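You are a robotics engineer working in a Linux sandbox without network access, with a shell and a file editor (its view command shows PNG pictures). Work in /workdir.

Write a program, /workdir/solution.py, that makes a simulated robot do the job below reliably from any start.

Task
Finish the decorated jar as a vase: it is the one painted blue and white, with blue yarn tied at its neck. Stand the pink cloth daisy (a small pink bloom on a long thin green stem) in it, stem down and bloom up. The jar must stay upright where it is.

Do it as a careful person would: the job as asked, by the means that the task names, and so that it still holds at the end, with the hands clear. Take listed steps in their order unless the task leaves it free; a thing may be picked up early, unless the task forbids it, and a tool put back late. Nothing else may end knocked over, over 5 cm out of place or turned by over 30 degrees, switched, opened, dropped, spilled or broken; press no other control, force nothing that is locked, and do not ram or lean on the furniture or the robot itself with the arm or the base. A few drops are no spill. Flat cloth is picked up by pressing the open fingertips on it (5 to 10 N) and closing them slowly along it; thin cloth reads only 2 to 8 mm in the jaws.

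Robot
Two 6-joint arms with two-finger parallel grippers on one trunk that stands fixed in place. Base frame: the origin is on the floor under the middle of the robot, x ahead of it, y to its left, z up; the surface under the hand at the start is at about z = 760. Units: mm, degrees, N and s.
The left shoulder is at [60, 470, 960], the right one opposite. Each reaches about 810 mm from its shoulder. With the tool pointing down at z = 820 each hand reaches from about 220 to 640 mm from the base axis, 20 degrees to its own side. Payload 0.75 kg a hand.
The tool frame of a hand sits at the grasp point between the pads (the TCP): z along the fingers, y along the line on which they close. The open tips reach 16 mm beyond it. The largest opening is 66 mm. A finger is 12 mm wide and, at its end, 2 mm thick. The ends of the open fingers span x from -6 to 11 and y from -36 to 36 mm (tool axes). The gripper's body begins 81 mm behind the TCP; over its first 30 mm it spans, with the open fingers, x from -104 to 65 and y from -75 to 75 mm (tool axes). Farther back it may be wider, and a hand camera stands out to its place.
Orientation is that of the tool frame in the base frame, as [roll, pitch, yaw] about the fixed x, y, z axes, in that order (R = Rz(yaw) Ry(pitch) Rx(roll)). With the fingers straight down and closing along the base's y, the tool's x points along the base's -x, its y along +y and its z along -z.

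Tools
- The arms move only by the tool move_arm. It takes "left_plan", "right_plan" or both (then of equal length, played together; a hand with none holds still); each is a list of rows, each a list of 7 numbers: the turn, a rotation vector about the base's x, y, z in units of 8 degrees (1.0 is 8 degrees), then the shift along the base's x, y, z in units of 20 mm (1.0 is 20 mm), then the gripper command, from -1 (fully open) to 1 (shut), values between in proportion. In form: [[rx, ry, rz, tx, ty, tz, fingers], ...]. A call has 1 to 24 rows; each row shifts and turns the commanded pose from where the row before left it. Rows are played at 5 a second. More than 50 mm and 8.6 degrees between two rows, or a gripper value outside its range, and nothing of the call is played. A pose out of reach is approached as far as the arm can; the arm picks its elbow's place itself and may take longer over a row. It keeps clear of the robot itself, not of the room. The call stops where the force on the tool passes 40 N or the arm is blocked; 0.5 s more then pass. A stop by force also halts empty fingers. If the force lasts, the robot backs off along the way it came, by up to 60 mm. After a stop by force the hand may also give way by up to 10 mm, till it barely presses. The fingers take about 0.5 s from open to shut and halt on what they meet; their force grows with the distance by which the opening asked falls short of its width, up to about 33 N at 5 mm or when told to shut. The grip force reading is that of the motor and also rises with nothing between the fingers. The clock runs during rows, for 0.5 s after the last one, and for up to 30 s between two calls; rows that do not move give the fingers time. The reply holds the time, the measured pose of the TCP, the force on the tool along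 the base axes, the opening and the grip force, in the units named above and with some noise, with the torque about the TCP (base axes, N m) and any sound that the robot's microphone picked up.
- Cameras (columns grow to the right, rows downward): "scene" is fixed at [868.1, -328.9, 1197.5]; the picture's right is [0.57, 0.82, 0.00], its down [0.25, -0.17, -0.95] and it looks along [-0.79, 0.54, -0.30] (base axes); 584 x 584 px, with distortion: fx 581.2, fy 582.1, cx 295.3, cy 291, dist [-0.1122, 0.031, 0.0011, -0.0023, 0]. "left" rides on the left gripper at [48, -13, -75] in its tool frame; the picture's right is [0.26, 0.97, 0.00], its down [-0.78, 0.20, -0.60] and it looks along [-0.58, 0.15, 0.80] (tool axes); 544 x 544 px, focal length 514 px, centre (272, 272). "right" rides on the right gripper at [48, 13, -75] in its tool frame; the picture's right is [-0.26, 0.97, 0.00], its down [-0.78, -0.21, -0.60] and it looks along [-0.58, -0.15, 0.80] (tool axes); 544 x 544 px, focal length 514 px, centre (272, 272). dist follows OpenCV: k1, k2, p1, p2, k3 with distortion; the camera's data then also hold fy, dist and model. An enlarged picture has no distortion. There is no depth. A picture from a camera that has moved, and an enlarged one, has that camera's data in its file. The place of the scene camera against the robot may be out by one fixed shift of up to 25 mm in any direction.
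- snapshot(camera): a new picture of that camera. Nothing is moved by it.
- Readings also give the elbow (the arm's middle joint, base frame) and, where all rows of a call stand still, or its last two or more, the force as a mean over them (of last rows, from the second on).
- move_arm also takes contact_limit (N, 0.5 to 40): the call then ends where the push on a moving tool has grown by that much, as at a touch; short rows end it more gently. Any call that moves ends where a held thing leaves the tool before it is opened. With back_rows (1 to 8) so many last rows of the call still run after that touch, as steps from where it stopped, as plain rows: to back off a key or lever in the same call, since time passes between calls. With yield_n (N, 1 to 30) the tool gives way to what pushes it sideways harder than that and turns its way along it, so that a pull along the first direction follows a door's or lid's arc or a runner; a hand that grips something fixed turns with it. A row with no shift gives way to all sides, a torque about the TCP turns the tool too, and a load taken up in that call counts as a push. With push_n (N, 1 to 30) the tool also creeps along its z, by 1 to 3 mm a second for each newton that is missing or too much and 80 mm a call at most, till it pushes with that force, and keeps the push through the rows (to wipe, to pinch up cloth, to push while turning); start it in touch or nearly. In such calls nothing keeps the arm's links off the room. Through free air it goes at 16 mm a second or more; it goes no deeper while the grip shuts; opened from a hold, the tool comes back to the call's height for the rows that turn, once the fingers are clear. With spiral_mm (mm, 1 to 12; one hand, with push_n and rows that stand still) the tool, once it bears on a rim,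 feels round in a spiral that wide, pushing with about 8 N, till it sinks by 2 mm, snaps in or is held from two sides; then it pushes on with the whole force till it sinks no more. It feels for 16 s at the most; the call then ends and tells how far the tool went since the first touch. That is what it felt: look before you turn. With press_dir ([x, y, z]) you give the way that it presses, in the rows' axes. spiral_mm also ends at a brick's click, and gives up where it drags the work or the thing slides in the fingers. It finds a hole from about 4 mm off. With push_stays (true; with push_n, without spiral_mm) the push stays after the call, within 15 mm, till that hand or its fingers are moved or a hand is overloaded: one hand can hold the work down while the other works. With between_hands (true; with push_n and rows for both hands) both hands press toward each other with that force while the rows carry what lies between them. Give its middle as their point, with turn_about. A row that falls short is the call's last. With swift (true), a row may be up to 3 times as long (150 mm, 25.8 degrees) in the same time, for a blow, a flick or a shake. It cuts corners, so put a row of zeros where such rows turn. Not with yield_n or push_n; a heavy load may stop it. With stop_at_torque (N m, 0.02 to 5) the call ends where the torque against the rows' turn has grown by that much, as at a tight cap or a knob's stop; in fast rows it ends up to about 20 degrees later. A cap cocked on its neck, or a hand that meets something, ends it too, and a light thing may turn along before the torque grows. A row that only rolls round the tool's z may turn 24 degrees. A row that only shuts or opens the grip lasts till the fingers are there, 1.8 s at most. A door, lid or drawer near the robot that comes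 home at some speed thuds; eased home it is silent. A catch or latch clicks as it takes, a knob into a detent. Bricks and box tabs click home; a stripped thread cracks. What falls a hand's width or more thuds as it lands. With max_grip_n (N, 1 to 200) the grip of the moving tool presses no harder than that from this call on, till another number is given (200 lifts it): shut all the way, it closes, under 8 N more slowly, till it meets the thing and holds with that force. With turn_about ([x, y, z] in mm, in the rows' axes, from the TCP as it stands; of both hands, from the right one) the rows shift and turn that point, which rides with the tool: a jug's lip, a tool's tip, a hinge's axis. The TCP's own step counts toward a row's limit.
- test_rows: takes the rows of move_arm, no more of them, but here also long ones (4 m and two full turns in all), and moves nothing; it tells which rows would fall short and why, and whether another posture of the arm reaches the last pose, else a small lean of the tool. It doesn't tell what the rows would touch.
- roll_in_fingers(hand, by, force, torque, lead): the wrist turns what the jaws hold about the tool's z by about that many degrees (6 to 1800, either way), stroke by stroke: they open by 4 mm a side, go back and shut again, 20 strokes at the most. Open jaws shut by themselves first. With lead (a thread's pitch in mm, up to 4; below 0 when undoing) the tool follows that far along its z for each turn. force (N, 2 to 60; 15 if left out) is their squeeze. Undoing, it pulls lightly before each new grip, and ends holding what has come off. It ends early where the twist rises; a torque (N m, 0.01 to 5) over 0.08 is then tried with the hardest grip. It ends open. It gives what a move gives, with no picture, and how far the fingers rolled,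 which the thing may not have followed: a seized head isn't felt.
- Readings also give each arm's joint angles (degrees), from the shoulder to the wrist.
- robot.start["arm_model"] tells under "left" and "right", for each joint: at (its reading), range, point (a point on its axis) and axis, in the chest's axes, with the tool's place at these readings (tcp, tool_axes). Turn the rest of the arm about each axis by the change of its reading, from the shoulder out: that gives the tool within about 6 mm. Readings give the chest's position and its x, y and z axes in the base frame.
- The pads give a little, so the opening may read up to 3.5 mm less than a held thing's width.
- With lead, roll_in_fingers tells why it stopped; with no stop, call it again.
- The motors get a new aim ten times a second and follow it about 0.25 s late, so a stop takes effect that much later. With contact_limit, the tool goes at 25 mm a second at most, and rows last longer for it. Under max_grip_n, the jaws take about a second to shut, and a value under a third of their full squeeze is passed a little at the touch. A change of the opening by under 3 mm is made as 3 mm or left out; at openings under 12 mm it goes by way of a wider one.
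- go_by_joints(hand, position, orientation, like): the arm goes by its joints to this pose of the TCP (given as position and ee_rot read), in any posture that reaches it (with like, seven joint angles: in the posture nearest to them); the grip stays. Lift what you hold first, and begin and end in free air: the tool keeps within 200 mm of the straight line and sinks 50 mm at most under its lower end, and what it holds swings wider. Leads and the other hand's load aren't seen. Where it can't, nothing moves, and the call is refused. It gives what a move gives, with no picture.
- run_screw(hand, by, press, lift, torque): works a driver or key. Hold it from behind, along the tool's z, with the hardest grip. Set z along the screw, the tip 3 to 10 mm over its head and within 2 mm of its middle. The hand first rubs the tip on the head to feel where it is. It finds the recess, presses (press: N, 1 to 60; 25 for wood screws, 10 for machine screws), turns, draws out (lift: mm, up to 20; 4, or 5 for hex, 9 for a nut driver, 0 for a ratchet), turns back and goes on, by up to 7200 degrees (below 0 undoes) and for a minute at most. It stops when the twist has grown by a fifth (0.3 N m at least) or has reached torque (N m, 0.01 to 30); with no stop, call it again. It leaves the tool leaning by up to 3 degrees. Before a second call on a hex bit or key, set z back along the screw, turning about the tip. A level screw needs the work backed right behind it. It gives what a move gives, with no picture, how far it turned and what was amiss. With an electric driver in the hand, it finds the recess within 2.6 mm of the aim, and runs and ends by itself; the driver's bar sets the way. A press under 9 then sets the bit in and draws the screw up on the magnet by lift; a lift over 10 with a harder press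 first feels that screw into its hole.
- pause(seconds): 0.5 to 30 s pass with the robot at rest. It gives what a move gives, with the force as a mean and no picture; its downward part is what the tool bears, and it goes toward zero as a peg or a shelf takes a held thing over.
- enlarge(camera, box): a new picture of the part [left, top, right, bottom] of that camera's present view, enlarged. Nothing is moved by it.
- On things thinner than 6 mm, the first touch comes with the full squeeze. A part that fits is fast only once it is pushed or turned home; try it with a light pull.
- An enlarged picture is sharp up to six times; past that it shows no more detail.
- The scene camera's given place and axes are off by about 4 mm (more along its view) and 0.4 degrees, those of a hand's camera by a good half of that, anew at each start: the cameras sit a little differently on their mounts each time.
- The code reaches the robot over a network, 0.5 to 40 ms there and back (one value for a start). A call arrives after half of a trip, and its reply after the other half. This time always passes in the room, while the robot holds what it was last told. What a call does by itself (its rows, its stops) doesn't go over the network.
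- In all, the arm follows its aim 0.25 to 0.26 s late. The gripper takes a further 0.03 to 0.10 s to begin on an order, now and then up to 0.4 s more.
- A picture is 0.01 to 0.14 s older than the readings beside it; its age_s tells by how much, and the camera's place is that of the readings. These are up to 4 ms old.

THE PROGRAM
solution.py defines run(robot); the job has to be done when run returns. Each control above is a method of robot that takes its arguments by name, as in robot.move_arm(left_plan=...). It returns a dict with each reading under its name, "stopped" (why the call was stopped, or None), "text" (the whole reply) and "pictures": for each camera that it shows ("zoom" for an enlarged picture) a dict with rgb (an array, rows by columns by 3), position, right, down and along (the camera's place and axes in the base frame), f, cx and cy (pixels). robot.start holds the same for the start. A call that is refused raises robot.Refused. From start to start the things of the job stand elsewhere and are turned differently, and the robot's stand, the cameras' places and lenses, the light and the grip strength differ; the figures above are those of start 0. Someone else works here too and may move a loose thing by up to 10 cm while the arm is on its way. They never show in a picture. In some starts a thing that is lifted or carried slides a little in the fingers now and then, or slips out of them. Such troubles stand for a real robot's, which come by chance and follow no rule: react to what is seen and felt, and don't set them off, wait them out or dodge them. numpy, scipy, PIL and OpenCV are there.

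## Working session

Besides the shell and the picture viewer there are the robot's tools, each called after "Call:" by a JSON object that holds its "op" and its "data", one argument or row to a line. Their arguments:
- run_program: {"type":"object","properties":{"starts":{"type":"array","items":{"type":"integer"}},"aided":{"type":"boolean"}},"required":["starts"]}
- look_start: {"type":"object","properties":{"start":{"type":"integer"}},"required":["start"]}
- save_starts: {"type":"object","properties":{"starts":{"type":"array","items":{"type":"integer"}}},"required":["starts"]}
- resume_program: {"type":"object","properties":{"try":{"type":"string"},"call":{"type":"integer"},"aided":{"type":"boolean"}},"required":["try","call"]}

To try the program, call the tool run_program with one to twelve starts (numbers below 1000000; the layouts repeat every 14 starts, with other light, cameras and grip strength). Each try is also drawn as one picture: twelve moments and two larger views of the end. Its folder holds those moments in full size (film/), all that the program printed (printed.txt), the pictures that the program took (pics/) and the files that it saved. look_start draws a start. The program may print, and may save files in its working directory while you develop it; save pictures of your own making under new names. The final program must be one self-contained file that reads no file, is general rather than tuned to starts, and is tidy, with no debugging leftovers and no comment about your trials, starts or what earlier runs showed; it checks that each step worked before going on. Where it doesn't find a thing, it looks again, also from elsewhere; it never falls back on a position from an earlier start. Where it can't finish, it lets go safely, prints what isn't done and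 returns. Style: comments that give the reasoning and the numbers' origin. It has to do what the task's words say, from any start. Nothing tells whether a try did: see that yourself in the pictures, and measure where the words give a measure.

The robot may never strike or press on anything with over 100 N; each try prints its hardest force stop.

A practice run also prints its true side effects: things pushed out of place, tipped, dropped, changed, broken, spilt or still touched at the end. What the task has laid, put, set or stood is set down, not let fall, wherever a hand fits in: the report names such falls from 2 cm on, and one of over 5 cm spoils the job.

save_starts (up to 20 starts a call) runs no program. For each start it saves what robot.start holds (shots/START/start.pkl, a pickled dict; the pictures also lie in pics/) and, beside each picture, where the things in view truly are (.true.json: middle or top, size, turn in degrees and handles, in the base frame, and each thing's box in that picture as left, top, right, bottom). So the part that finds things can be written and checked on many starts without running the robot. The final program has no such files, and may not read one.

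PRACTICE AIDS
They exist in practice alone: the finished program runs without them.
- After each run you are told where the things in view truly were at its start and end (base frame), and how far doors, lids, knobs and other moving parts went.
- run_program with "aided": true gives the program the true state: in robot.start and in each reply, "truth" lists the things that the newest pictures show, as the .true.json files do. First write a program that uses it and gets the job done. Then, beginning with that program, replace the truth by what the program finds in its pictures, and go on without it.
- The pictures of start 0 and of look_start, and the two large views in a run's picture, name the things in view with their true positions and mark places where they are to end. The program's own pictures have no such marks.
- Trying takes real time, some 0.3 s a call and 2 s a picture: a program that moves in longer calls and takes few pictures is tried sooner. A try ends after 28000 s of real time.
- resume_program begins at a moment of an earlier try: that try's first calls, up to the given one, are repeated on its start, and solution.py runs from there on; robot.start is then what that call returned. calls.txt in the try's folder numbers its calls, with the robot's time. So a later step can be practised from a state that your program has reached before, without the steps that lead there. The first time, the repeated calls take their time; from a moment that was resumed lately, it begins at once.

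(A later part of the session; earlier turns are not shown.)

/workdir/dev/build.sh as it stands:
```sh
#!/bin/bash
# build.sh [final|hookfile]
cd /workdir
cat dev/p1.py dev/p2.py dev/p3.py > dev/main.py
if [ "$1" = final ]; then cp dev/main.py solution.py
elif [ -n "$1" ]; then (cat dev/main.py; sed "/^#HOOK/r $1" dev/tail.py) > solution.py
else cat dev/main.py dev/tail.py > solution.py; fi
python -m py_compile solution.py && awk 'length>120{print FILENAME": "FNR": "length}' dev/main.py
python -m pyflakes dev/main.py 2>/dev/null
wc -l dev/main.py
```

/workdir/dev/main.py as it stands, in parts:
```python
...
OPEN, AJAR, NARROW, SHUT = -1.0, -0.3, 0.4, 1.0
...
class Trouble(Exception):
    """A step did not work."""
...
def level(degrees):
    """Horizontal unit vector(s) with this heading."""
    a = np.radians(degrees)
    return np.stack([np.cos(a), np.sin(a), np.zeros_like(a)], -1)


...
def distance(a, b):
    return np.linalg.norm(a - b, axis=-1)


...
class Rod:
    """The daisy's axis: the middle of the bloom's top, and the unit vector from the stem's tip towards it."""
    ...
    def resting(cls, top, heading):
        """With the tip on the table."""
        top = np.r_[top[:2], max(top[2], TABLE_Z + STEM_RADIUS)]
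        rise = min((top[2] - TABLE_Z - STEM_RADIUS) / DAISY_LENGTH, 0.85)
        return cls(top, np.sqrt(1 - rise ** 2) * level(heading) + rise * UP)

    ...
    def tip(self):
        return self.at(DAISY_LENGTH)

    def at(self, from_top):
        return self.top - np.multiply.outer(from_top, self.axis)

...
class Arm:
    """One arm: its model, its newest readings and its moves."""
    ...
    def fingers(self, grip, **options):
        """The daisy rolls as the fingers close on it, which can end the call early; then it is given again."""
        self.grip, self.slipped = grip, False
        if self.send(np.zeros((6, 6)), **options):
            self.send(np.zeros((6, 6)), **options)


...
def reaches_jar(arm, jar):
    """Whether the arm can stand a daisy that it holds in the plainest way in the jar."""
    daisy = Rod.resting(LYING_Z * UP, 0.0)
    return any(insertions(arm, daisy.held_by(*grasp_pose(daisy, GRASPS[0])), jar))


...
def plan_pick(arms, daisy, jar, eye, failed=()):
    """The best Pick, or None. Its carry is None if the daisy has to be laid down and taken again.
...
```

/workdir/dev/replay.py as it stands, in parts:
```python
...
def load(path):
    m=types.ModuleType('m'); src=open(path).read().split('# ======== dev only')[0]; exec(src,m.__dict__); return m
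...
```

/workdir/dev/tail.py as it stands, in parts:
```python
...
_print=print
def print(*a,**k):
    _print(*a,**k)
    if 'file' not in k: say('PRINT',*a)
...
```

Call:
{"op": "run_program", "data": {
  "starts": [300,301,302,303,304,305,306,307,308,309,310,311]
}}

```text
start 300: the program ran to its end; ended at 74 s after 83 calls; force stops 0; side effects: none; picture: runs/020_start300/film.png
truly, at the start (base frame, mm): cloth daisy middle [498.0, 105.0, 781.0], turned 75.0 degrees; leaf-patterned jar middle [458.0, -85.0, 827.0], turned 63.0 degrees
truly, at the end (base frame, mm): cloth daisy middle [460.0, -84.0, 869.0], turned -43.0 degrees; leaf-patterned jar middle [458.0, -85.0, 827.0], turned 63.0 degrees; length of yarn middle [487.0, -241.0, 708.0]
truly, parts that move: banding wheel head turns from 0 (shut) to 360 (open) degrees: -0 at the start, -0 to -0 on the way, -0 at the end
The daisy stands in the jar.
cpu 11

start 301: the program ran to its end; ended at 79 s after 78 calls; force stops 0; side effects: none; picture: runs/020_start301/film.png
truly, at the start (base frame, mm): cloth daisy middle [419.0, 75.0, 781.0], turned 98.0 degrees; leaf-patterned jar middle [443.0, -114.0, 827.0], turned 1.0 degrees; length of yarn middle [327.0, -226.0, 767.0]
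truly, at the end (base frame, mm): cloth daisy middle [442.0, -114.0, 869.0], turned -23.0 degrees; leaf-patterned jar middle [443.0, -114.0, 827.0], turned 1.0 degrees; length of yarn middle [327.0, -226.0, 767.0]
truly, parts that move: banding wheel head turns from 0 (shut) to 360 (open) degrees: -0 at the start, -0 to -0 on the way, -0 at the end
The daisy stands in the jar.
cpu 14

start 302: the program ran to its end; ended at 73 s after 87 calls; force stops 0; side effects: none; picture: runs/020_start302/film.png
truly, at the start (base frame, mm): cloth daisy middle [458.0, 78.0, 781.0], turned 7.0 degrees; leaf-patterned jar middle [489.0, -51.0, 827.0], turned 152.0 degrees
truly, at the end (base frame, mm): cloth daisy middle [491.0, -51.0, 869.0], turned -32.0 degrees; leaf-patterned jar middle [489.0, -51.0, 827.0], turned 152.0 degrees; length of yarn middle [618.0, -169.0, 768.0]
truly, parts that move: banding wheel head turns from 0 (shut) to 360 (open) degrees: -0 at the start, -0 to -0 on the way, -0 at the end
The daisy stands in the jar.
cpu 12

start 303: the program ran to its end; ended at 71 s after 79 calls; force stops 0; side effects: none; picture: runs/020_start303/film.png
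truly, at the start (base frame, mm): cloth daisy middle [338.0, 97.0, 779.0], turned -72.0 degrees; leaf-patterned jar middle [460.0, -29.0, 827.0], turned -79.0 degrees; length of yarn middle [318.0, 63.0, 761.0]
truly, at the end (base frame, mm): cloth daisy middle [463.0, -20.0, 868.0], turned -23.0 degrees; leaf-patterned jar middle [460.0, -29.0, 827.0], turned -79.0 degrees; length of yarn middle [318.0, 63.0, 761.0]
truly, parts that move: banding wheel head turns from 0 (shut) to 360 (open) degrees: -0 at the start, -0 to -0 on the way, -0 at the end
The daisy stands in the jar.
cpu 12

start 304: the program ran to its end; ended at 68 s after 77 calls; force stops 0; side effects: none; picture: runs/020_start304/film.png
truly, at the start (base frame, mm): cloth daisy middle [370.0, 247.0, 781.0], turned -93.0 degrees; leaf-patterned jar middle [472.0, -84.0, 827.0], turned -82.0 degrees; length of yarn middle [358.0, 28.0, 710.0]
truly, at the end (base frame, mm): cloth daisy middle [469.0, -86.0, 869.0], turned -80.0 degrees; leaf-patterned jar middle [472.0, -84.0, 827.0], turned -82.0 degrees; length of yarn middle [358.0, 28.0, 710.0]; banding wheel head middle [680.0, 320.0, 814.0], turned to -0.0 degrees (shut 0.0, open 360.0)
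truly, parts that move: banding wheel head turns from 0 (shut) to 360 (open) degrees: -0 at the start, -0 to -0 on the way, -0 at the end
The daisy stands in the jar.
cpu 8

start 305: the program ran to its end; ended at 80 s after 86 calls; force stops 0; side effects: none; picture: runs/020_start305/film.png
truly, at the start (base frame, mm): cloth daisy middle [443.0, 162.0, 781.0], turned -106.0 degrees; leaf-patterned jar middle [503.0, -88.0, 827.0], turned -121.0 degrees; length of yarn middle [468.0, 69.0, 762.0]
truly, at the end (base frame, mm): cloth daisy middle [503.0, -91.0, 869.0], turned -40.0 degrees; leaf-patterned jar middle [503.0, -88.0, 827.0], turned -121.0 degrees; length of yarn middle [468.0, 69.0, 762.0]
truly, parts that move: banding wheel head turns from 0 (shut) to 360 (open) degrees: -0 at the start, -0 to -0 on the way, -0 at the end
The daisy stands in the jar.
cpu 12

start 306: the program ran to its end; ended at 86 s after 96 calls; force stops 0; side effects: none; picture: runs/020_start306/film.png
truly, at the start (base frame, mm): cloth daisy middle [361.0, 141.0, 775.0], turned -168.0 degrees; leaf-patterned jar middle [468.0, -87.0, 827.0], turned -109.0 degrees; length of yarn middle [401.0, 55.0, 732.0]
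truly, at the end (base frame, mm): cloth daisy middle [470.0, -87.0, 869.0], turned -87.0 degrees; leaf-patterned jar middle [468.0, -87.0, 827.0], turned -109.0 degrees; length of yarn middle [402.0, 54.0, 732.0]; banding wheel head middle [680.0, 270.0, 814.0], turned to -0.0 degrees (shut 0.0, open 360.0)
truly, parts that move: banding wheel head turns from 0 (shut) to 360 (open) degrees: -0 at the start, -0 to -0 on the way, -0 at the end
The daisy stands in the jar.
cpu 12

start 307: the program ran to its end; ended at 73 s after 82 calls; force stops 0; side effects: none; picture: runs/020_start307/film.png
truly, at the start (base frame, mm): cloth daisy middle [427.0, -12.0, 781.0], turned 146.0 degrees; leaf-patterned jar middle [479.0, -318.0, 827.0], turned 106.0 degrees; banding wheel head middle [630.0, 120.0, 814.0], turned to -0.0 degrees (shut 0.0, open 360.0)
truly, at the end (base frame, mm): cloth daisy middle [478.0, -319.0, 869.0], turned 90.0 degrees; leaf-patterned jar middle [479.0, -318.0, 827.0], turned 106.0 degrees; length of yarn middle [618.0, -401.0, 767.0]
truly, parts that move: banding wheel head turns from 0 (shut) to 360 (open) degrees: -0 at the start, -0 to -0 on the way, -0 at the end
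The daisy stands in the jar.
cpu 10

start 308: the program ran to its end; ended at 87 s after 96 calls; force stops 0; side effects: none; picture: runs/020_start308/film.png
truly, at the start (base frame, mm): cloth daisy middle [455.0, 115.0, 781.0], turned 91.0 degrees; leaf-patterned jar middle [405.0, -64.0, 827.0], turned -32.0 degrees
truly, at the end (base frame, mm): cloth daisy middle [406.0, -64.0, 869.0], turned -30.0 degrees; leaf-patterned jar middle [405.0, -64.0, 827.0], turned -32.0 degrees
truly, parts that move: banding wheel head turns from 0 (shut) to 360 (open) degrees: -0 at the start, -0 to -0 on the way, -0 at the end
Trouble: the daisy is no longer where it was seen
The daisy stands in the jar.
cpu 13

start 309: the program ran to its end; ended at 73 s after 78 calls; force stops 0; side effects: none; picture: runs/020_start309/film.png
truly, at the start (base frame, mm): cloth daisy middle [405.0, 232.0, 781.0], turned -93.0 degrees; leaf-patterned jar middle [536.0, -87.0, 827.0], turned 67.0 degrees
truly, at the end (base frame, mm): cloth daisy middle [531.0, -90.0, 868.0], turned -57.0 degrees; leaf-patterned jar middle [536.0, -87.0, 827.0], turned 67.0 degrees; length of yarn middle [592.0, -238.0, 767.0]; banding wheel head middle [630.0, 320.0, 814.0], turned to -0.0 degrees (shut 0.0, open 360.0); banding wheel middle [630.0, 320.0, 781.0], turned -90.0 degrees
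truly, parts that move: banding wheel head turns from 0 (shut) to 360 (open) degrees: -0 at the start, -0 to -0 on the way, -0 at the end
The daisy stands in the jar.
cpu 11

start 310: the program ran to its end; ended at 78 s after 78 calls; force stops 0; side effects: none; picture: runs/020_start310/film.png
truly, at the start (base frame, mm): cloth daisy middle [216.0, -702.0, 781.0], turned -162.0 degrees; leaf-patterned jar middle [34.0, -927.0, 827.0], turned 44.0 degrees
truly, at the end (base frame, mm): cloth daisy middle [34.0, -930.0, 869.0], turned -138.0 degrees; leaf-patterned jar middle [34.0, -927.0, 827.0], turned 44.0 degrees; length of yarn middle [27.0, -1088.0, 767.0]; banding wheel head middle [420.0, -1030.0, 814.0], turned to -0.0 degrees (shut 0.0, open 360.0); banding wheel middle [420.0, -1030.0, 781.0], turned -180.0 degrees; blue paint pot lid middle [345.0, -1205.0, 818.0], turned -170.0 degrees
truly, parts that move: banding wheel head turns from 0 (shut) to 360 (open) degrees: -0 at the start, -0 to -0 on the way, -0 at the end
The daisy stands in the jar.
cpu 9

start 311: the program ran to its end; ended at 76 s after 84 calls; force stops 0; side effects: none; picture: runs/020_start311/film.png
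truly, at the start (base frame, mm): cloth daisy middle [390.0, 196.0, 780.0], turned -137.0 degrees; leaf-patterned jar middle [545.0, 79.0, 827.0], turned 99.0 degrees; length of yarn middle [465.0, 102.0, 767.0]
truly, at the end (base frame, mm): cloth daisy middle [540.0, 76.0, 869.0], turned -71.0 degrees; leaf-patterned jar middle [545.0, 79.0, 827.0], turned 99.0 degrees; length of yarn middle [465.0, 102.0, 767.0]; banding wheel head middle [630.0, 520.0, 814.0], turned to -0.0 degrees (shut 0.0, open 360.0)
truly, parts that move: white tea light button slides from 0 (shut) to 2 (open) mm: -0 at the start, -0 to -0 on the way, -0 at the end; banding wheel head turns from 0 (shut) to 360 (open) degrees: -0 at the start, -0 to -0 on the way, -0 at the end
The daisy stands in the jar.
cpu 14
```

View /workdir/runs/020_start303/film.png

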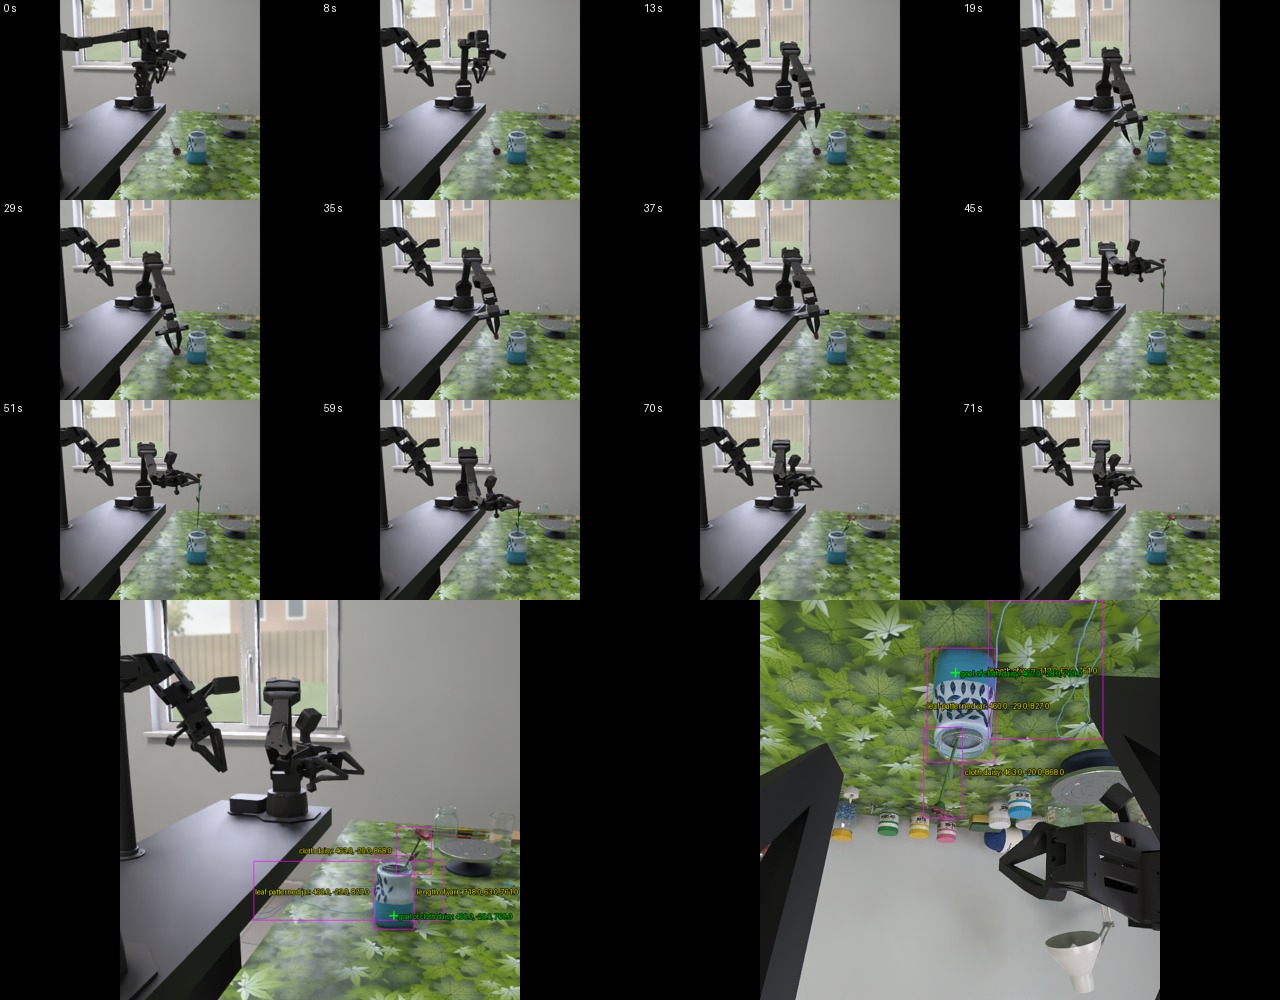

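Call:
{"op": "run_program", "data": {
  "starts": [312,313,314,315,316,317,318,319,320,321,322,323]
}}

```text
start 312: the program ran to its end; ended at 79 s after 94 calls; force stops 0; side effects: none; picture: runs/021_start312/film.png
truly, at the start (base frame, mm): cloth daisy middle [406.0, 242.0, 781.0], turned -35.0 degrees; leaf-patterned jar middle [411.0, -44.0, 827.0], turned 176.0 degrees; length of yarn middle [536.0, 59.0, 767.0]; banding wheel head middle [680.0, 370.0, 814.0], turned to -0.0 degrees (shut 0.0, open 360.0)
truly, at the end (base frame, mm): cloth daisy middle [409.0, -46.0, 869.0], turned -102.0 degrees; leaf-patterned jar middle [411.0, -44.0, 827.0], turned 176.0 degrees; length of yarn middle [536.0, 59.0, 767.0]
truly, parts that move: banding wheel head turns from 0 (shut) to 360 (open) degrees: -0 at the start, -0 to -0 on the way, -0 at the end
The daisy stands in the jar.
cpu 15

start 313: the program ran to its end; ended at 73 s after 80 calls; force stops 0; side effects: none; picture: runs/021_start313/film.png
truly, at the start (base frame, mm): cloth daisy middle [377.0, 164.0, 781.0], turned -150.0 degrees; leaf-patterned jar middle [488.0, -59.0, 827.0], turned -97.0 degrees; length of yarn middle [396.0, 74.0, 752.0]; banding wheel head middle [630.0, 320.0, 814.0], turned to -0.0 degrees (shut 0.0, open 360.0)
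truly, at the end (base frame, mm): cloth daisy middle [490.0, -58.0, 868.0], turned -76.0 degrees; leaf-patterned jar middle [488.0, -59.0, 827.0], turned -97.0 degrees; length of yarn middle [396.0, 74.0, 752.0]
truly, parts that move: banding wheel head turns from 0 (shut) to 360 (open) degrees: -0 at the start, -0 to -0 on the way, -0 at the end
The daisy stands in the jar.
cpu 11

start 314: the program ran to its end; ended at 81 s after 87 calls; force stops 0; side effects: none; picture: runs/021_start314/film.png
truly, at the start (base frame, mm): cloth daisy middle [498.0, 105.0, 781.0], turned 75.0 degrees; leaf-patterned jar middle [458.0, -85.0, 827.0], turned 63.0 degrees; length of yarn middle [487.0, -241.0, 708.0]
truly, at the end (base frame, mm): cloth daisy middle [456.0, -89.0, 869.0], turned -30.0 degrees; leaf-patterned jar middle [458.0, -85.0, 827.0], turned 63.0 degrees; length of yarn middle [487.0, -241.0, 708.0]
truly, parts that move: banding wheel head turns from 0 (shut) to 360 (open) degrees: -0 at the start, -0 to -0 on the way, -0 at the end
The daisy stands in the jar.
cpu 11

start 315: the program ran to its end; ended at 74 s after 86 calls; force stops 0; side effects: none; picture: runs/021_start315/film.png
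truly, at the start (base frame, mm): cloth daisy middle [419.0, 75.0, 781.0], turned 98.0 degrees; leaf-patterned jar middle [443.0, -114.0, 827.0], turned 1.0 degrees; length of yarn middle [327.0, -226.0, 767.0]; banding wheel head middle [630.0, 220.0, 814.0], turned to -0.0 degrees (shut 0.0, open 360.0); square glass jar middle [565.0, 395.0, 822.0], turned -90.0 degrees
truly, at the end (base frame, mm): cloth daisy middle [441.0, -118.0, 868.0], turned -24.0 degrees; leaf-patterned jar middle [443.0, -114.0, 827.0], turned 1.0 degrees; length of yarn middle [327.0, -226.0, 767.0]
truly, parts that move: banding wheel head turns from 0 (shut) to 360 (open) degrees: -0 at the start, -0 to -0 on the way, -0 at the end
The daisy stands in the jar.
cpu 12

start 316: the program ran to its end; ended at 78 s after 81 calls; force stops 0; side effects: none; picture: runs/021_start316/film.png
truly, at the start (base frame, mm): cloth daisy middle [459.0, 78.0, 781.0], turned 7.0 degrees; leaf-patterned jar middle [489.0, -51.0, 827.0], turned 152.0 degrees
truly, at the end (base frame, mm): cloth daisy middle [491.0, -51.0, 869.0], turned -26.0 degrees; leaf-patterned jar middle [489.0, -51.0, 827.0], turned 152.0 degrees; length of yarn middle [618.0, -169.0, 768.0]
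truly, parts that move: banding wheel head turns from 0 (shut) to 360 (open) degrees: -0 at the start, -0 to -0 on the way, -0 at the end
The daisy stands in the jar.
cpu 14

start 317: the program ran to its end; ended at 73 s after 81 calls; force stops 0; side effects: none; picture: runs/021_start317/film.png
truly, at the start (base frame, mm): cloth daisy middle [333.0, 88.0, 781.0], turned -72.0 degrees; leaf-patterned jar middle [460.0, -29.0, 827.0], turned -79.0 degrees; length of yarn middle [328.0, 66.0, 764.0]
truly, at the end (base frame, mm): cloth daisy middle [458.0, -29.0, 869.0], turned -73.0 degrees; leaf-patterned jar middle [460.0, -29.0, 827.0], turned -79.0 degrees; length of yarn middle [328.0, 66.0, 764.0]
truly, parts that move: banding wheel head turns from 0 (shut) to 360 (open) degrees: -0 at the start, -0 to -0 on the way, -0 at the end
The daisy stands in the jar.
cpu 11

start 318: the program ran to its end; ended at 75 s after 84 calls; force stops 0; side effects: none; picture: runs/021_start318/film.png
truly, at the start (base frame, mm): cloth daisy middle [370.0, 248.0, 781.0], turned -93.0 degrees; leaf-patterned jar middle [473.0, -84.0, 827.0], turned -82.0 degrees; length of yarn middle [358.0, 28.0, 710.0]
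truly, at the end (base frame, mm): cloth daisy middle [474.0, -84.0, 869.0], turned -73.0 degrees; leaf-patterned jar middle [473.0, -84.0, 827.0], turned -82.0 degrees; length of yarn middle [358.0, 28.0, 710.0]
truly, parts that move: banding wheel head turns from 0 (shut) to 360 (open) degrees: -0 at the start, -0 to -0 on the way, -0 at the end
The daisy stands in the jar.
cpu 11

start 319: the program ran to its end; ended at 81 s after 92 calls; force stops 0; side effects: none; picture: runs/021_start319/film.png
truly, at the start (base frame, mm): cloth daisy middle [443.0, 162.0, 781.0], turned -106.0 degrees; leaf-patterned jar middle [503.0, -88.0, 827.0], turned -121.0 degrees; length of yarn middle [468.0, 69.0, 762.0]
truly, at the end (base frame, mm): cloth daisy middle [503.0, -92.0, 869.0], turned -31.0 degrees; leaf-patterned jar middle [503.0, -88.0, 827.0], turned -121.0 degrees; length of yarn middle [468.0, 69.0, 762.0]
truly, parts that move: banding wheel head turns from 0 (shut) to 360 (open) degrees: -0 at the start, -0 to -0 on the way, -0 at the end
The daisy stands in the jar.
cpu 11

start 320: the program ran to its end; ended at 75 s after 81 calls; force stops 0; side effects: none; picture: runs/021_start320/film.png
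truly, at the start (base frame, mm): cloth daisy middle [361.0, 141.0, 775.0], turned -168.0 degrees; leaf-patterned jar middle [468.0, -86.0, 827.0], turned -109.0 degrees; length of yarn middle [401.0, 55.0, 732.0]
truly, at the end (base frame, mm): cloth daisy middle [464.0, -87.0, 868.0], turned -77.0 degrees; leaf-patterned jar middle [468.0, -86.0, 827.0], turned -109.0 degrees; length of yarn middle [397.0, 50.0, 730.0]; banding wheel head middle [680.0, 270.0, 814.0], turned to -0.0 degrees (shut 0.0, open 360.0)
truly, parts that move: banding wheel head turns from 0 (shut) to 360 (open) degrees: -0 at the start, -0 to -0 on the way, -0 at the end
The daisy stands in the jar.
cpu 10

start 321: the program ran to its end; ended at 80 s after 85 calls; force stops 0; side effects: none; picture: runs/021_start321/film.png
truly, at the start (base frame, mm): cloth daisy middle [427.0, -12.0, 781.0], turned 146.0 degrees; leaf-patterned jar middle [479.0, -318.0, 827.0], turned 106.0 degrees; square glass jar middle [565.0, 295.0, 822.0], turned -90.0 degrees; paint brush middle [608.0, 436.0, 765.0], turned 0.0 degrees; paint brush middle [602.0, 396.0, 765.0], turned -2.0 degrees; paint brush middle [614.0, 478.0, 765.0], turned 2.0 degrees; length of yarn middle [618.0, -401.0, 767.0]
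truly, at the end (base frame, mm): cloth daisy middle [468.0, -316.0, 868.0], turned 86.0 degrees; leaf-patterned jar middle [479.0, -318.0, 827.0], turned 106.0 degrees; length of yarn middle [618.0, -401.0, 767.0]; pearl flower middle [595.0, -744.0, 762.0], turned 80.0 degrees
truly, parts that move: banding wheel head turns from 0 (shut) to 360 (open) degrees: -0 at the start, -0 to -0 on the way, -0 at the end
The daisy stands in the jar.
cpu 12

start 322: the program ran to its end; ended at 76 s after 76 calls; force stops 0; side effects: none; picture: runs/021_start322/film.png
truly, at the start (base frame, mm): cloth daisy middle [455.0, 115.0, 781.0], turned 91.0 degrees; leaf-patterned jar middle [405.0, -64.0, 827.0], turned -32.0 degrees; banding wheel head middle [630.0, 320.0, 814.0], turned to -0.0 degrees (shut 0.0, open 360.0)
truly, at the end (base frame, mm): cloth daisy middle [405.0, -68.0, 869.0], turned -23.0 degrees; leaf-patterned jar middle [405.0, -64.0, 827.0], turned -32.0 degrees
truly, parts that move: banding wheel head turns from 0 (shut) to 360 (open) degrees: -0 at the start, -0 to -0 on the way, -0 at the end
The daisy stands in the jar.
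cpu 10

start 323: the program ran to its end; ended at 75 s after 83 calls; force stops 0; side effects: none; picture: runs/021_start323/film.png
truly, at the start (base frame, mm): cloth daisy middle [405.0, 232.0, 781.0], turned -93.0 degrees; leaf-patterned jar middle [536.0, -87.0, 827.0], turned 67.0 degrees; banding wheel head middle [630.0, 320.0, 814.0], turned to -0.0 degrees (shut 0.0, open 360.0)
truly, at the end (base frame, mm): cloth daisy middle [532.0, -90.0, 868.0], turned -53.0 degrees; leaf-patterned jar middle [536.0, -87.0, 827.0], turned 67.0 degrees; length of yarn middle [592.0, -238.0, 767.0]; banding wheel head middle [630.0, 320.0, 814.0], turned to -0.0 degrees (shut 0.0, open 360.0)
truly, parts that move: banding wheel head turns from 0 (shut) to 360 (open) degrees: -0 at the start, -0 to -0 on the way, -0 at the end; white tea light button slides from 0 (shut) to 2 (open) mm: -0 at the start, -0 to -0 on the way, -0 at the end
The daisy stands in the jar.
cpu 13
```

```bash
cd /workdir && cat > dev/e_mc.py <<'E'
import sys,pickle,numpy as np,time
sys.path.insert(0,'dev')
from replay import load
np.set_printoptions(precision=0,suppress=True,linewidth=200)
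m=load('dev/main.py')
class R: pass
log=pickle.load(open('runs/021_start322/log.pkl','rb')); r=R(); r.start=log[0][2]
arms=[m.Arm(r,n) for n in('left','right')]
eye=np.array(r.start['pictures']['scene']['position'])
rng=np.random.default_rng(int(sys.argv[1])); n=0; out=[]
t=time.time()
while n<int(sys.argv[2]):
    jar=np.array([rng.uniform(380,570),rng.uniform(-340,150),760])
    mid=jar+rng.uniform(120,340)*m.level(rng.uniform(0,360)); h=rng.uniform(0,360)
    d=m.Rod.resting(np.r_[(mid+107*m.level(h))[:2],m.LYING_Z],h)
    pts=d.at(np.linspace(0,215,12))
    if pts[:,0].min()<260 or m.distance(pts[:,:2],jar[:2]).min()<75 or mid[0]>540: continue
    # one arm has both within the task's reach
    ok=[a for a in arms if m.distance(mid[:2],a.shoulder[:2])<600 and m.distance(jar[:2],a.shoulder[:2])<740]
    if not ok: continue
    n+=1
    p=m.plan_pick(arms,d,jar,eye)
    s='none' if p is None else 'carry' if p.carry else 'relay'
    out.append(s)
    if s!='carry': print(s,'jar',jar[:2],'top',d.top[:2],'tip',d.tip[:2],p and (p.arm.name,tuple(p.grasp)),[m.reaches_jar(a,jar) for a in arms],'d',[round(m.distance(d.top[:2],a.shoulder[:2])) for a in arms],flush=True)
from collections import Counter
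print(Counter(out),round(time.time()-t))
E
python dev/e_mc.py 1 200
```

```text
Counter({'carry': 200}) 52
```

```bash
cd /workdir && sed -e 's/<600 and/<660 and/; s/<740\]/<800]/; s/mid\[0\]>540/mid[0]>580/; s/min()<75/min()<55/' dev/e_mc.py > dev/e_mc2.py && python dev/e_mc2.py 2 300
```

```text
relay jar [ 464. -192.] top [498.  -1.] tip [317. 114.] ('left', (32, -1, -15, 0)) [False, True] d [643, 642]
relay jar [ 412. -164.] top [596. -22.] tip [390. -81.] ('right', (32, 1, -30, 0)) [True, True] d [727, 699]
relay jar [ 535. -172.] top [644.  66.] tip [443.  -8.] ('right', (135, -1, -30, 0)) [False, True] d [711, 793]
relay jar [520. -32.] top [668.  93.] tip [454.  74.] ('left', (170, -1, -15, -10)) [True, True] d [715, 828]
none jar [ 500. -130.] top [582.  98.] tip [458. -77.] None [True, True] d [641, 772]
relay jar [ 501. -137.] top [584. -28.] tip [535. 180.] ('left', (135, -1, -15, 0)) [True, True] d [723, 685]
relay jar [413. -87.] top [634.   3.] tip [442.  98.] ('left', (135, -1, -15, 0)) [True, True] d [740, 744]
relay jar [395. -47.] top [644.  21.] tip [431.  44.] ('left', (135, -1, -5, -10)) [True, True] d [736, 763]
relay jar [445. -41.] top [668. 145.] tip [467.  71.] ('left', (32, -1, -30, -10)) [True, True] d [690, 865]
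relay jar [390.  18.] top [404. -83.] tip [604.  -7.] ('right', (135, -1, 25, -10)) [True, True] d [652, 518]
relay jar [ 556. -117.] top [593.  -9.] tip [394.  72.] ('left', (32, -1, -30, 0)) [False, True] d [716, 704]
relay jar [ 545. -221.] top [492.  12.] tip [306. 119.] ('left', (32, -1, -15, 0)) [False, True] d [629, 647]
relay jar [516. -62.] top [643.  54.] tip [439. 117.] ('left', (32, -1, -30, 0)) [True, True] d [716, 785]
relay jar [ 431. -182.] top [636. -89.] tip [460.  34.] ('left', (135, -1, -30, 0)) [False, True] d [802, 691]
relay jar [ 451. -176.] top [ 393. -131.] tip [532.  33.] ('right', (135, 1, 15, 0)) [False, True] d [687, 476]
relay jar [ 507. -201.] top [671. -79.] tip [460. -41.] ('right', (135, -1, -30, 0)) [False, True] d [821, 726]
relay jar [ 504. -223.] top [527.  66.] tip [ 410. -113.] ('right', (32, -1, -30, 0)) [False, True] d [617, 711]
relay jar [479. 134.] top [611.  54.] tip [413. -29.] ('right', (135, -1, -30, 0)) [True, True] d [690, 760]
relay jar [ 424. -237.] top [539. 150.] tip [364.  26.] ('left', (32, -1, 5, 0)) [False, True] d [576, 784]
relay jar [466.  22.] top [566. -12.] tip [ 584. -225.] ('right', (32, -1, -30, -10)) [True, True] d [699, 683]
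relay jar [551.  12.] top [626. -54.] tip [ 504. -230.] ('right', (32, -1, -30, 0)) [True, True] d [771, 702]
relay jar [535. 128.] top [ 493. -230.] tip [412. -32.] ('right', (32, -1, 5, 0)) [True, False] d [823, 495]
relay jar [393. -29.] top [580.  -5.] tip [509. 197.] ('left', (32, -1, -30, 0)) [True, True] d [704, 698]
relay jar [ 460. -226.] top [ 557. -160.] tip [383. -35.] ('right', (135, -1, 5, 0)) [False, True] d [803, 586]
relay jar [ 399. -181.] top [582.  68.] tip [ 524. -139.] ('right', (135, -1, -15, 0)) [True, True] d [659, 749]
relay jar [ 443. -320.] top [ 366. -297.] tip [ 329. -508.] ('right', (135, -1, -5, 0)) [False, True] d [826, 352]
relay jar [ 560. -106.] top [654. 153.] tip [503.   1.] ('right', (170, -1, -30, -10)) [False, True] d [674, 861]
relay jar [ 383. -187.] top [562.  48.] tip [405. -97.] ('right', (135, -1, -5, 0)) [True, True] d [656, 722]
Counter({'carry': 272, 'relay': 27, 'none': 1}) 67
```

```bash
cd /workdir && cat > dev/h_drop.py <<'E'
# hook: the daisy is dropped on purpose at some point of the first carry, to test the recovery
_fo=Arm.follow; _n=[0]
def _f(s,path):
    if not s.hold or _n[0]: return _fo(s,path)
    _n[0]=1
    f=[0.15,0.3,0.45,0.6,0.8,1.0][int(abs(s.position[0])*10+abs(s.position[1])*10)%6]
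    k=max(2,int(len(path)*f)); _fo(s,path[:k])
    _print('HOOK drop at',f,s.position)
    s.fingers(NARROW); s.fingers(SHUT); s.slipped=True
    raise Trouble('hook: left the tool')
Arm.follow=_f
E
dev/build.sh dev/h_drop.py
```

```text
1438 dev/main.py
```

Call:
{"op": "run_program", "data": {
  "starts": [0,1,2,3,4,5,6,7,8,9,11,13],
  "aided": true
}}

```text
start 0: the program ran to its end; ended at 143 s after 150 calls; force stops 0; side effects: none; picture: runs/022_start0/film.png
truly, at the start (base frame, mm): cloth daisy middle [455.0, 115.0, 781.0], turned 91.0 degrees; leaf-patterned jar middle [405.0, -64.0, 827.0], turned -32.0 degrees; banding wheel head middle [630.0, 320.0, 814.0], turned to -0.0 degrees (shut 0.0, open 360.0); square glass jar middle [565.0, 495.0, 822.0], turned -90.0 degrees; banding wheel middle [630.0, 320.0, 781.0], turned -90.0 degrees
truly, at the end (base frame, mm): cloth daisy middle [425.0, -72.0, 860.0], turned -23.0 degrees; leaf-patterned jar middle [405.0, -64.0, 827.0], turned -32.0 degrees
truly, parts that move: banding wheel head turns from 0 (shut) to 360 (open) degrees: -0 at the start, -0 to -0 on the way, -0 at the end
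HOOK drop at 0.3 [500.8 182.  931.3]
Trouble: hook: left the tool
Trouble: the daisy has left the fingers
The daisy stands in the jar.
cpu 21

start 1: the program ran to its end; ended at 200 s after 201 calls; force stops 0; side effects: none; picture: runs/022_start1/film.png
truly, at the start (base frame, mm): cloth daisy middle [404.0, 233.0, 781.0], turned -93.0 degrees; leaf-patterned jar middle [536.0, -87.0, 827.0], turned 67.0 degrees; banding wheel head middle [630.0, 320.0, 814.0], turned to -0.0 degrees (shut 0.0, open 360.0)
truly, at the end (base frame, mm): cloth daisy middle [542.0, -66.0, 859.0], turned 78.0 degrees; leaf-patterned jar middle [536.0, -87.0, 827.0], turned 67.0 degrees; length of yarn middle [592.0, -238.0, 767.0]
truly, parts that move: banding wheel head turns from 0 (shut) to 360 (open) degrees: -0 at the start, -0 to -0 on the way, -0 at the end
Trouble: the daisy is no longer where it was seen
HOOK drop at 0.8 [ 522.9  -74.9 1150.3]
Trouble: hook: left the tool
Trouble: the held stem and the jar were not seen from two sides
Trouble: the held stem and the jar were not seen from two sides
The daisy stands in the jar.
cpu 35

start 2: the program ran to its end; ended at 216 s after 237 calls; force stops 0; side effects: none; picture: runs/022_start2/film.png
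truly, at the start (base frame, mm): cloth daisy middle [216.0, -702.0, 781.0], turned -162.0 degrees; leaf-patterned jar middle [34.0, -927.0, 827.0], turned 44.0 degrees
truly, at the end (base frame, mm): cloth daisy middle [52.0, -931.0, 862.0], turned -52.0 degrees; leaf-patterned jar middle [34.0, -927.0, 827.0], turned 44.0 degrees; length of yarn middle [27.0, -1088.0, 767.0]
truly, parts that move: banding wheel head turns from 0 (shut) to 360 (open) degrees: -0 at the start, -0 to -0 on the way, -0 at the end
HOOK drop at 0.6 [  53.8 -900.1 1107.7]
Trouble: hook: left the tool
Trouble: the daisy has left the fingers
The daisy stands in the jar.
cpu 47

start 3: the program ran to its end; ended at 147 s after 153 calls; force stops 0; side effects: none; picture: runs/022_start3/film.png
truly, at the start (base frame, mm): cloth daisy middle [390.0, 196.0, 780.0], turned -137.0 degrees; leaf-patterned jar middle [545.0, 79.0, 827.0], turned 99.0 degrees; length of yarn middle [465.0, 102.0, 767.0]
truly, at the end (base frame, mm): cloth daisy middle [563.0, 89.0, 859.0], turned 33.0 degrees; leaf-patterned jar middle [545.0, 79.0, 827.0], turned 99.0 degrees; length of yarn middle [465.0, 102.0, 767.0]
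HOOK drop at 0.45 [ 418.8   38.9 1062.2]
Trouble: hook: left the tool
Trouble: the daisy has left the fingers
The daisy stands in the jar.
cpu 22

start 4: the program ran to its end; ended at 122 s after 143 calls; force stops 0; side effects: none; picture: runs/022_start4/film.png
truly, at the start (base frame, mm): cloth daisy middle [406.0, 242.0, 781.0], turned -35.0 degrees; leaf-patterned jar middle [411.0, -44.0, 827.0], turned 176.0 degrees; length of yarn middle [536.0, 58.0, 767.0]
truly, at the end (base frame, mm): cloth daisy middle [430.0, -54.0, 858.0], turned -30.0 degrees; leaf-patterned jar middle [411.0, -44.0, 827.0], turned 176.0 degrees; length of yarn middle [536.0, 58.0, 767.0]
truly, parts that move: banding wheel head turns from 0 (shut) to 360 (open) degrees: -0 at the start, -0 to -0 on the way, -0 at the end
HOOK drop at 0.15 [465.9 186.8 868.9]
Trouble: hook: left the tool
Trouble: the daisy has left the fingers
The daisy stands in the jar.
cpu 19

start 5: the program ran to its end; ended at 82 s after 85 calls; force stops 0; side effects: none; picture: runs/022_start5/film.png
truly, at the start (base frame, mm): cloth daisy middle [377.0, 164.0, 781.0], turned -150.0 degrees; leaf-patterned jar middle [488.0, -59.0, 827.0], turned -97.0 degrees; length of yarn middle [396.0, 74.0, 752.0]; banding wheel head middle [630.0, 320.0, 814.0], turned to -0.0 degrees (shut 0.0, open 360.0)
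truly, at the end (base frame, mm): cloth daisy middle [490.0, -59.0, 869.0], turned -11.0 degrees; leaf-patterned jar middle [488.0, -59.0, 827.0], turned -97.0 degrees; length of yarn middle [396.0, 74.0, 752.0]
truly, parts that move: banding wheel head turns from 0 (shut) to 360 (open) degrees: -0 at the start, -0 to -0 on the way, -0 at the end
HOOK drop at 0.8 [ 454.   -56.  1177.3]
Trouble: hook: left the tool
The daisy stands in the jar.
cpu 10

start 6: the program ran to its end; ended at 285 s after 285 calls; force stops 0; side effects: none; picture: runs/022_start6/film.png
truly, at the start (base frame, mm): cloth daisy middle [498.0, 105.0, 781.0], turned 75.0 degrees; leaf-patterned jar middle [458.0, -85.0, 827.0], turned 63.0 degrees
truly, at the end (base frame, mm): cloth daisy middle [480.0, -112.0, 859.0], turned -39.0 degrees; leaf-patterned jar middle [462.0, -99.0, 827.0], turned 65.0 degrees; length of yarn middle [488.0, -242.0, 708.0]
truly, parts that move: banding wheel head turns from 0 (shut) to 360 (open) degrees: -0 at the start, -0 to -0 on the way, -0 at the end
HOOK drop at 0.45 [ 611.8  108.9 1073.8]
Trouble: hook: left the tool
Trouble: the daisy has left the fingers
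Trouble: the daisy is no longer where it was seen
The daisy stands in the jar.
cpu 45

start 7: the program ran to its end; ended at 91 s after 91 calls; force stops 0; side effects: none; picture: runs/022_start7/film.png
truly, at the start (base frame, mm): cloth daisy middle [419.0, 75.0, 781.0], turned 98.0 degrees; leaf-patterned jar middle [443.0, -114.0, 827.0], turned 1.0 degrees; length of yarn middle [327.0, -226.0, 767.0]
truly, at the end (base frame, mm): cloth daisy middle [436.0, -114.0, 869.0], turned -84.0 degrees; leaf-patterned jar middle [443.0, -114.0, 827.0], turned 1.0 degrees; length of yarn middle [327.0, -226.0, 767.0]; banding wheel head middle [630.0, 220.0, 814.0], turned to -0.0 degrees (shut 0.0, open 360.0); banding wheel middle [630.0, 220.0, 781.0], turned -90.0 degrees
truly, parts that move: banding wheel head turns from 0 (shut) to 360 (open) degrees: -0 at the start, -0 to -0 on the way, -0 at the end
HOOK drop at 0.6 [ 570.4  100.6 1098.6]
Trouble: hook: left the tool
The daisy stands in the jar.
cpu 10

start 8: the program ran to its end; ended at 223 s after 228 calls; force stops 0; side effects: none; picture: runs/022_start8/film.png
truly, at the start (base frame, mm): cloth daisy middle [459.0, 78.0, 781.0], turned 7.0 degrees; leaf-patterned jar middle [489.0, -51.0, 827.0], turned 152.0 degrees
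truly, at the end (base frame, mm): cloth daisy middle [490.0, -72.0, 858.0], turned -74.0 degrees; leaf-patterned jar middle [489.0, -51.0, 827.0], turned 152.0 degrees; length of yarn middle [618.0, -168.0, 768.0]; banding wheel head middle [730.0, 320.0, 814.0], turned to -0.0 degrees (shut 0.0, open 360.0)
truly, parts that move: banding wheel head turns from 0 (shut) to 360 (open) degrees: -0 at the start, -0 to -0 on the way, -0 at the end
HOOK drop at 0.45 [ 588.8  102.  1009.7]
Trouble: hook: left the tool
Trouble: the daisy has left the fingers
Trouble: the held stem and the jar were not seen from two sides
The daisy stands in the jar.
cpu 37

start 9: the program ran to its end; ended at 159 s after 177 calls; force stops 0; side effects: none; picture: runs/022_start9/film.png
truly, at the start (base frame, mm): cloth daisy middle [333.0, 88.0, 781.0], turned -72.0 degrees; leaf-patterned jar middle [460.0, -29.0, 827.0], turned -79.0 degrees; length of yarn middle [328.0, 66.0, 764.0]
truly, at the end (base frame, mm): cloth daisy middle [463.0, -23.0, 869.0], turned -6.0 degrees; leaf-patterned jar middle [460.0, -29.0, 827.0], turned -79.0 degrees; length of yarn middle [328.0, 66.0, 764.0]
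truly, parts that move: banding wheel head turns from 0 (shut) to 360 (open) degrees: -0 at the start, -0 to -0 on the way, -0 at the end
HOOK drop at 0.15 [343.   12.6 865.3]
Trouble: hook: left the tool
Trouble: the daisy has left the fingers
The daisy stands in the jar.
cpu 27

start 11: the program ran to its end; ended at 142 s after 153 calls; force stops 0; side effects: none; picture: runs/022_start11/film.png
truly, at the start (base frame, mm): cloth daisy middle [443.0, 162.0, 781.0], turned -106.0 degrees; leaf-patterned jar middle [503.0, -88.0, 827.0], turned -121.0 degrees; length of yarn middle [468.0, 69.0, 762.0]
truly, at the end (base frame, mm): cloth daisy middle [504.0, -87.0, 868.0], turned -66.0 degrees; leaf-patterned jar middle [503.0, -88.0, 827.0], turned -121.0 degrees; length of yarn middle [468.0, 69.0, 762.0]; banding wheel head middle [680.0, 270.0, 814.0], turned to -0.0 degrees (shut 0.0, open 360.0); banding wheel middle [680.0, 270.0, 781.0], turned -90.0 degrees
truly, parts that move: banding wheel head turns from 0 (shut) to 360 (open) degrees: -0 at the start, -0 to -0 on the way, -0 at the end
HOOK drop at 0.3 [461.4  66.5 915.9]
Trouble: hook: left the tool
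Trouble: the daisy has left the fingers
The daisy stands in the jar.
cpu 23

start 13: the program ran to its end; ended at 55 s after 53 calls; force stops 0; side effects: none; picture: runs/022_start13/film.png
truly, at the start (base frame, mm): cloth daisy middle [427.0, -12.0, 781.0], turned 146.0 degrees; leaf-patterned jar middle [479.0, -318.0, 827.0], turned 106.0 degrees; length of yarn middle [618.0, -401.0, 767.0]; banding wheel head middle [630.0, 120.0, 814.0], turned to -0.0 degrees (shut 0.0, open 360.0)
truly, at the end (base frame, mm): cloth daisy middle [501.0, -285.0, 895.0], turned 68.0 degrees; leaf-patterned jar middle [479.0, -318.0, 827.0], turned 106.0 degrees; length of yarn middle [618.0, -401.0, 767.0]
truly, parts that move: banding wheel head turns from 0 (shut) to 360 (open) degrees: -0 at the start, -0 to -0 on the way, -0 at the end
HOOK drop at 0.8 [ 492.9 -262.3 1157.4]
Trouble: hook: left the tool
Trouble: the daisy has left the fingers
The daisy stands in the jar.
cpu 8
```

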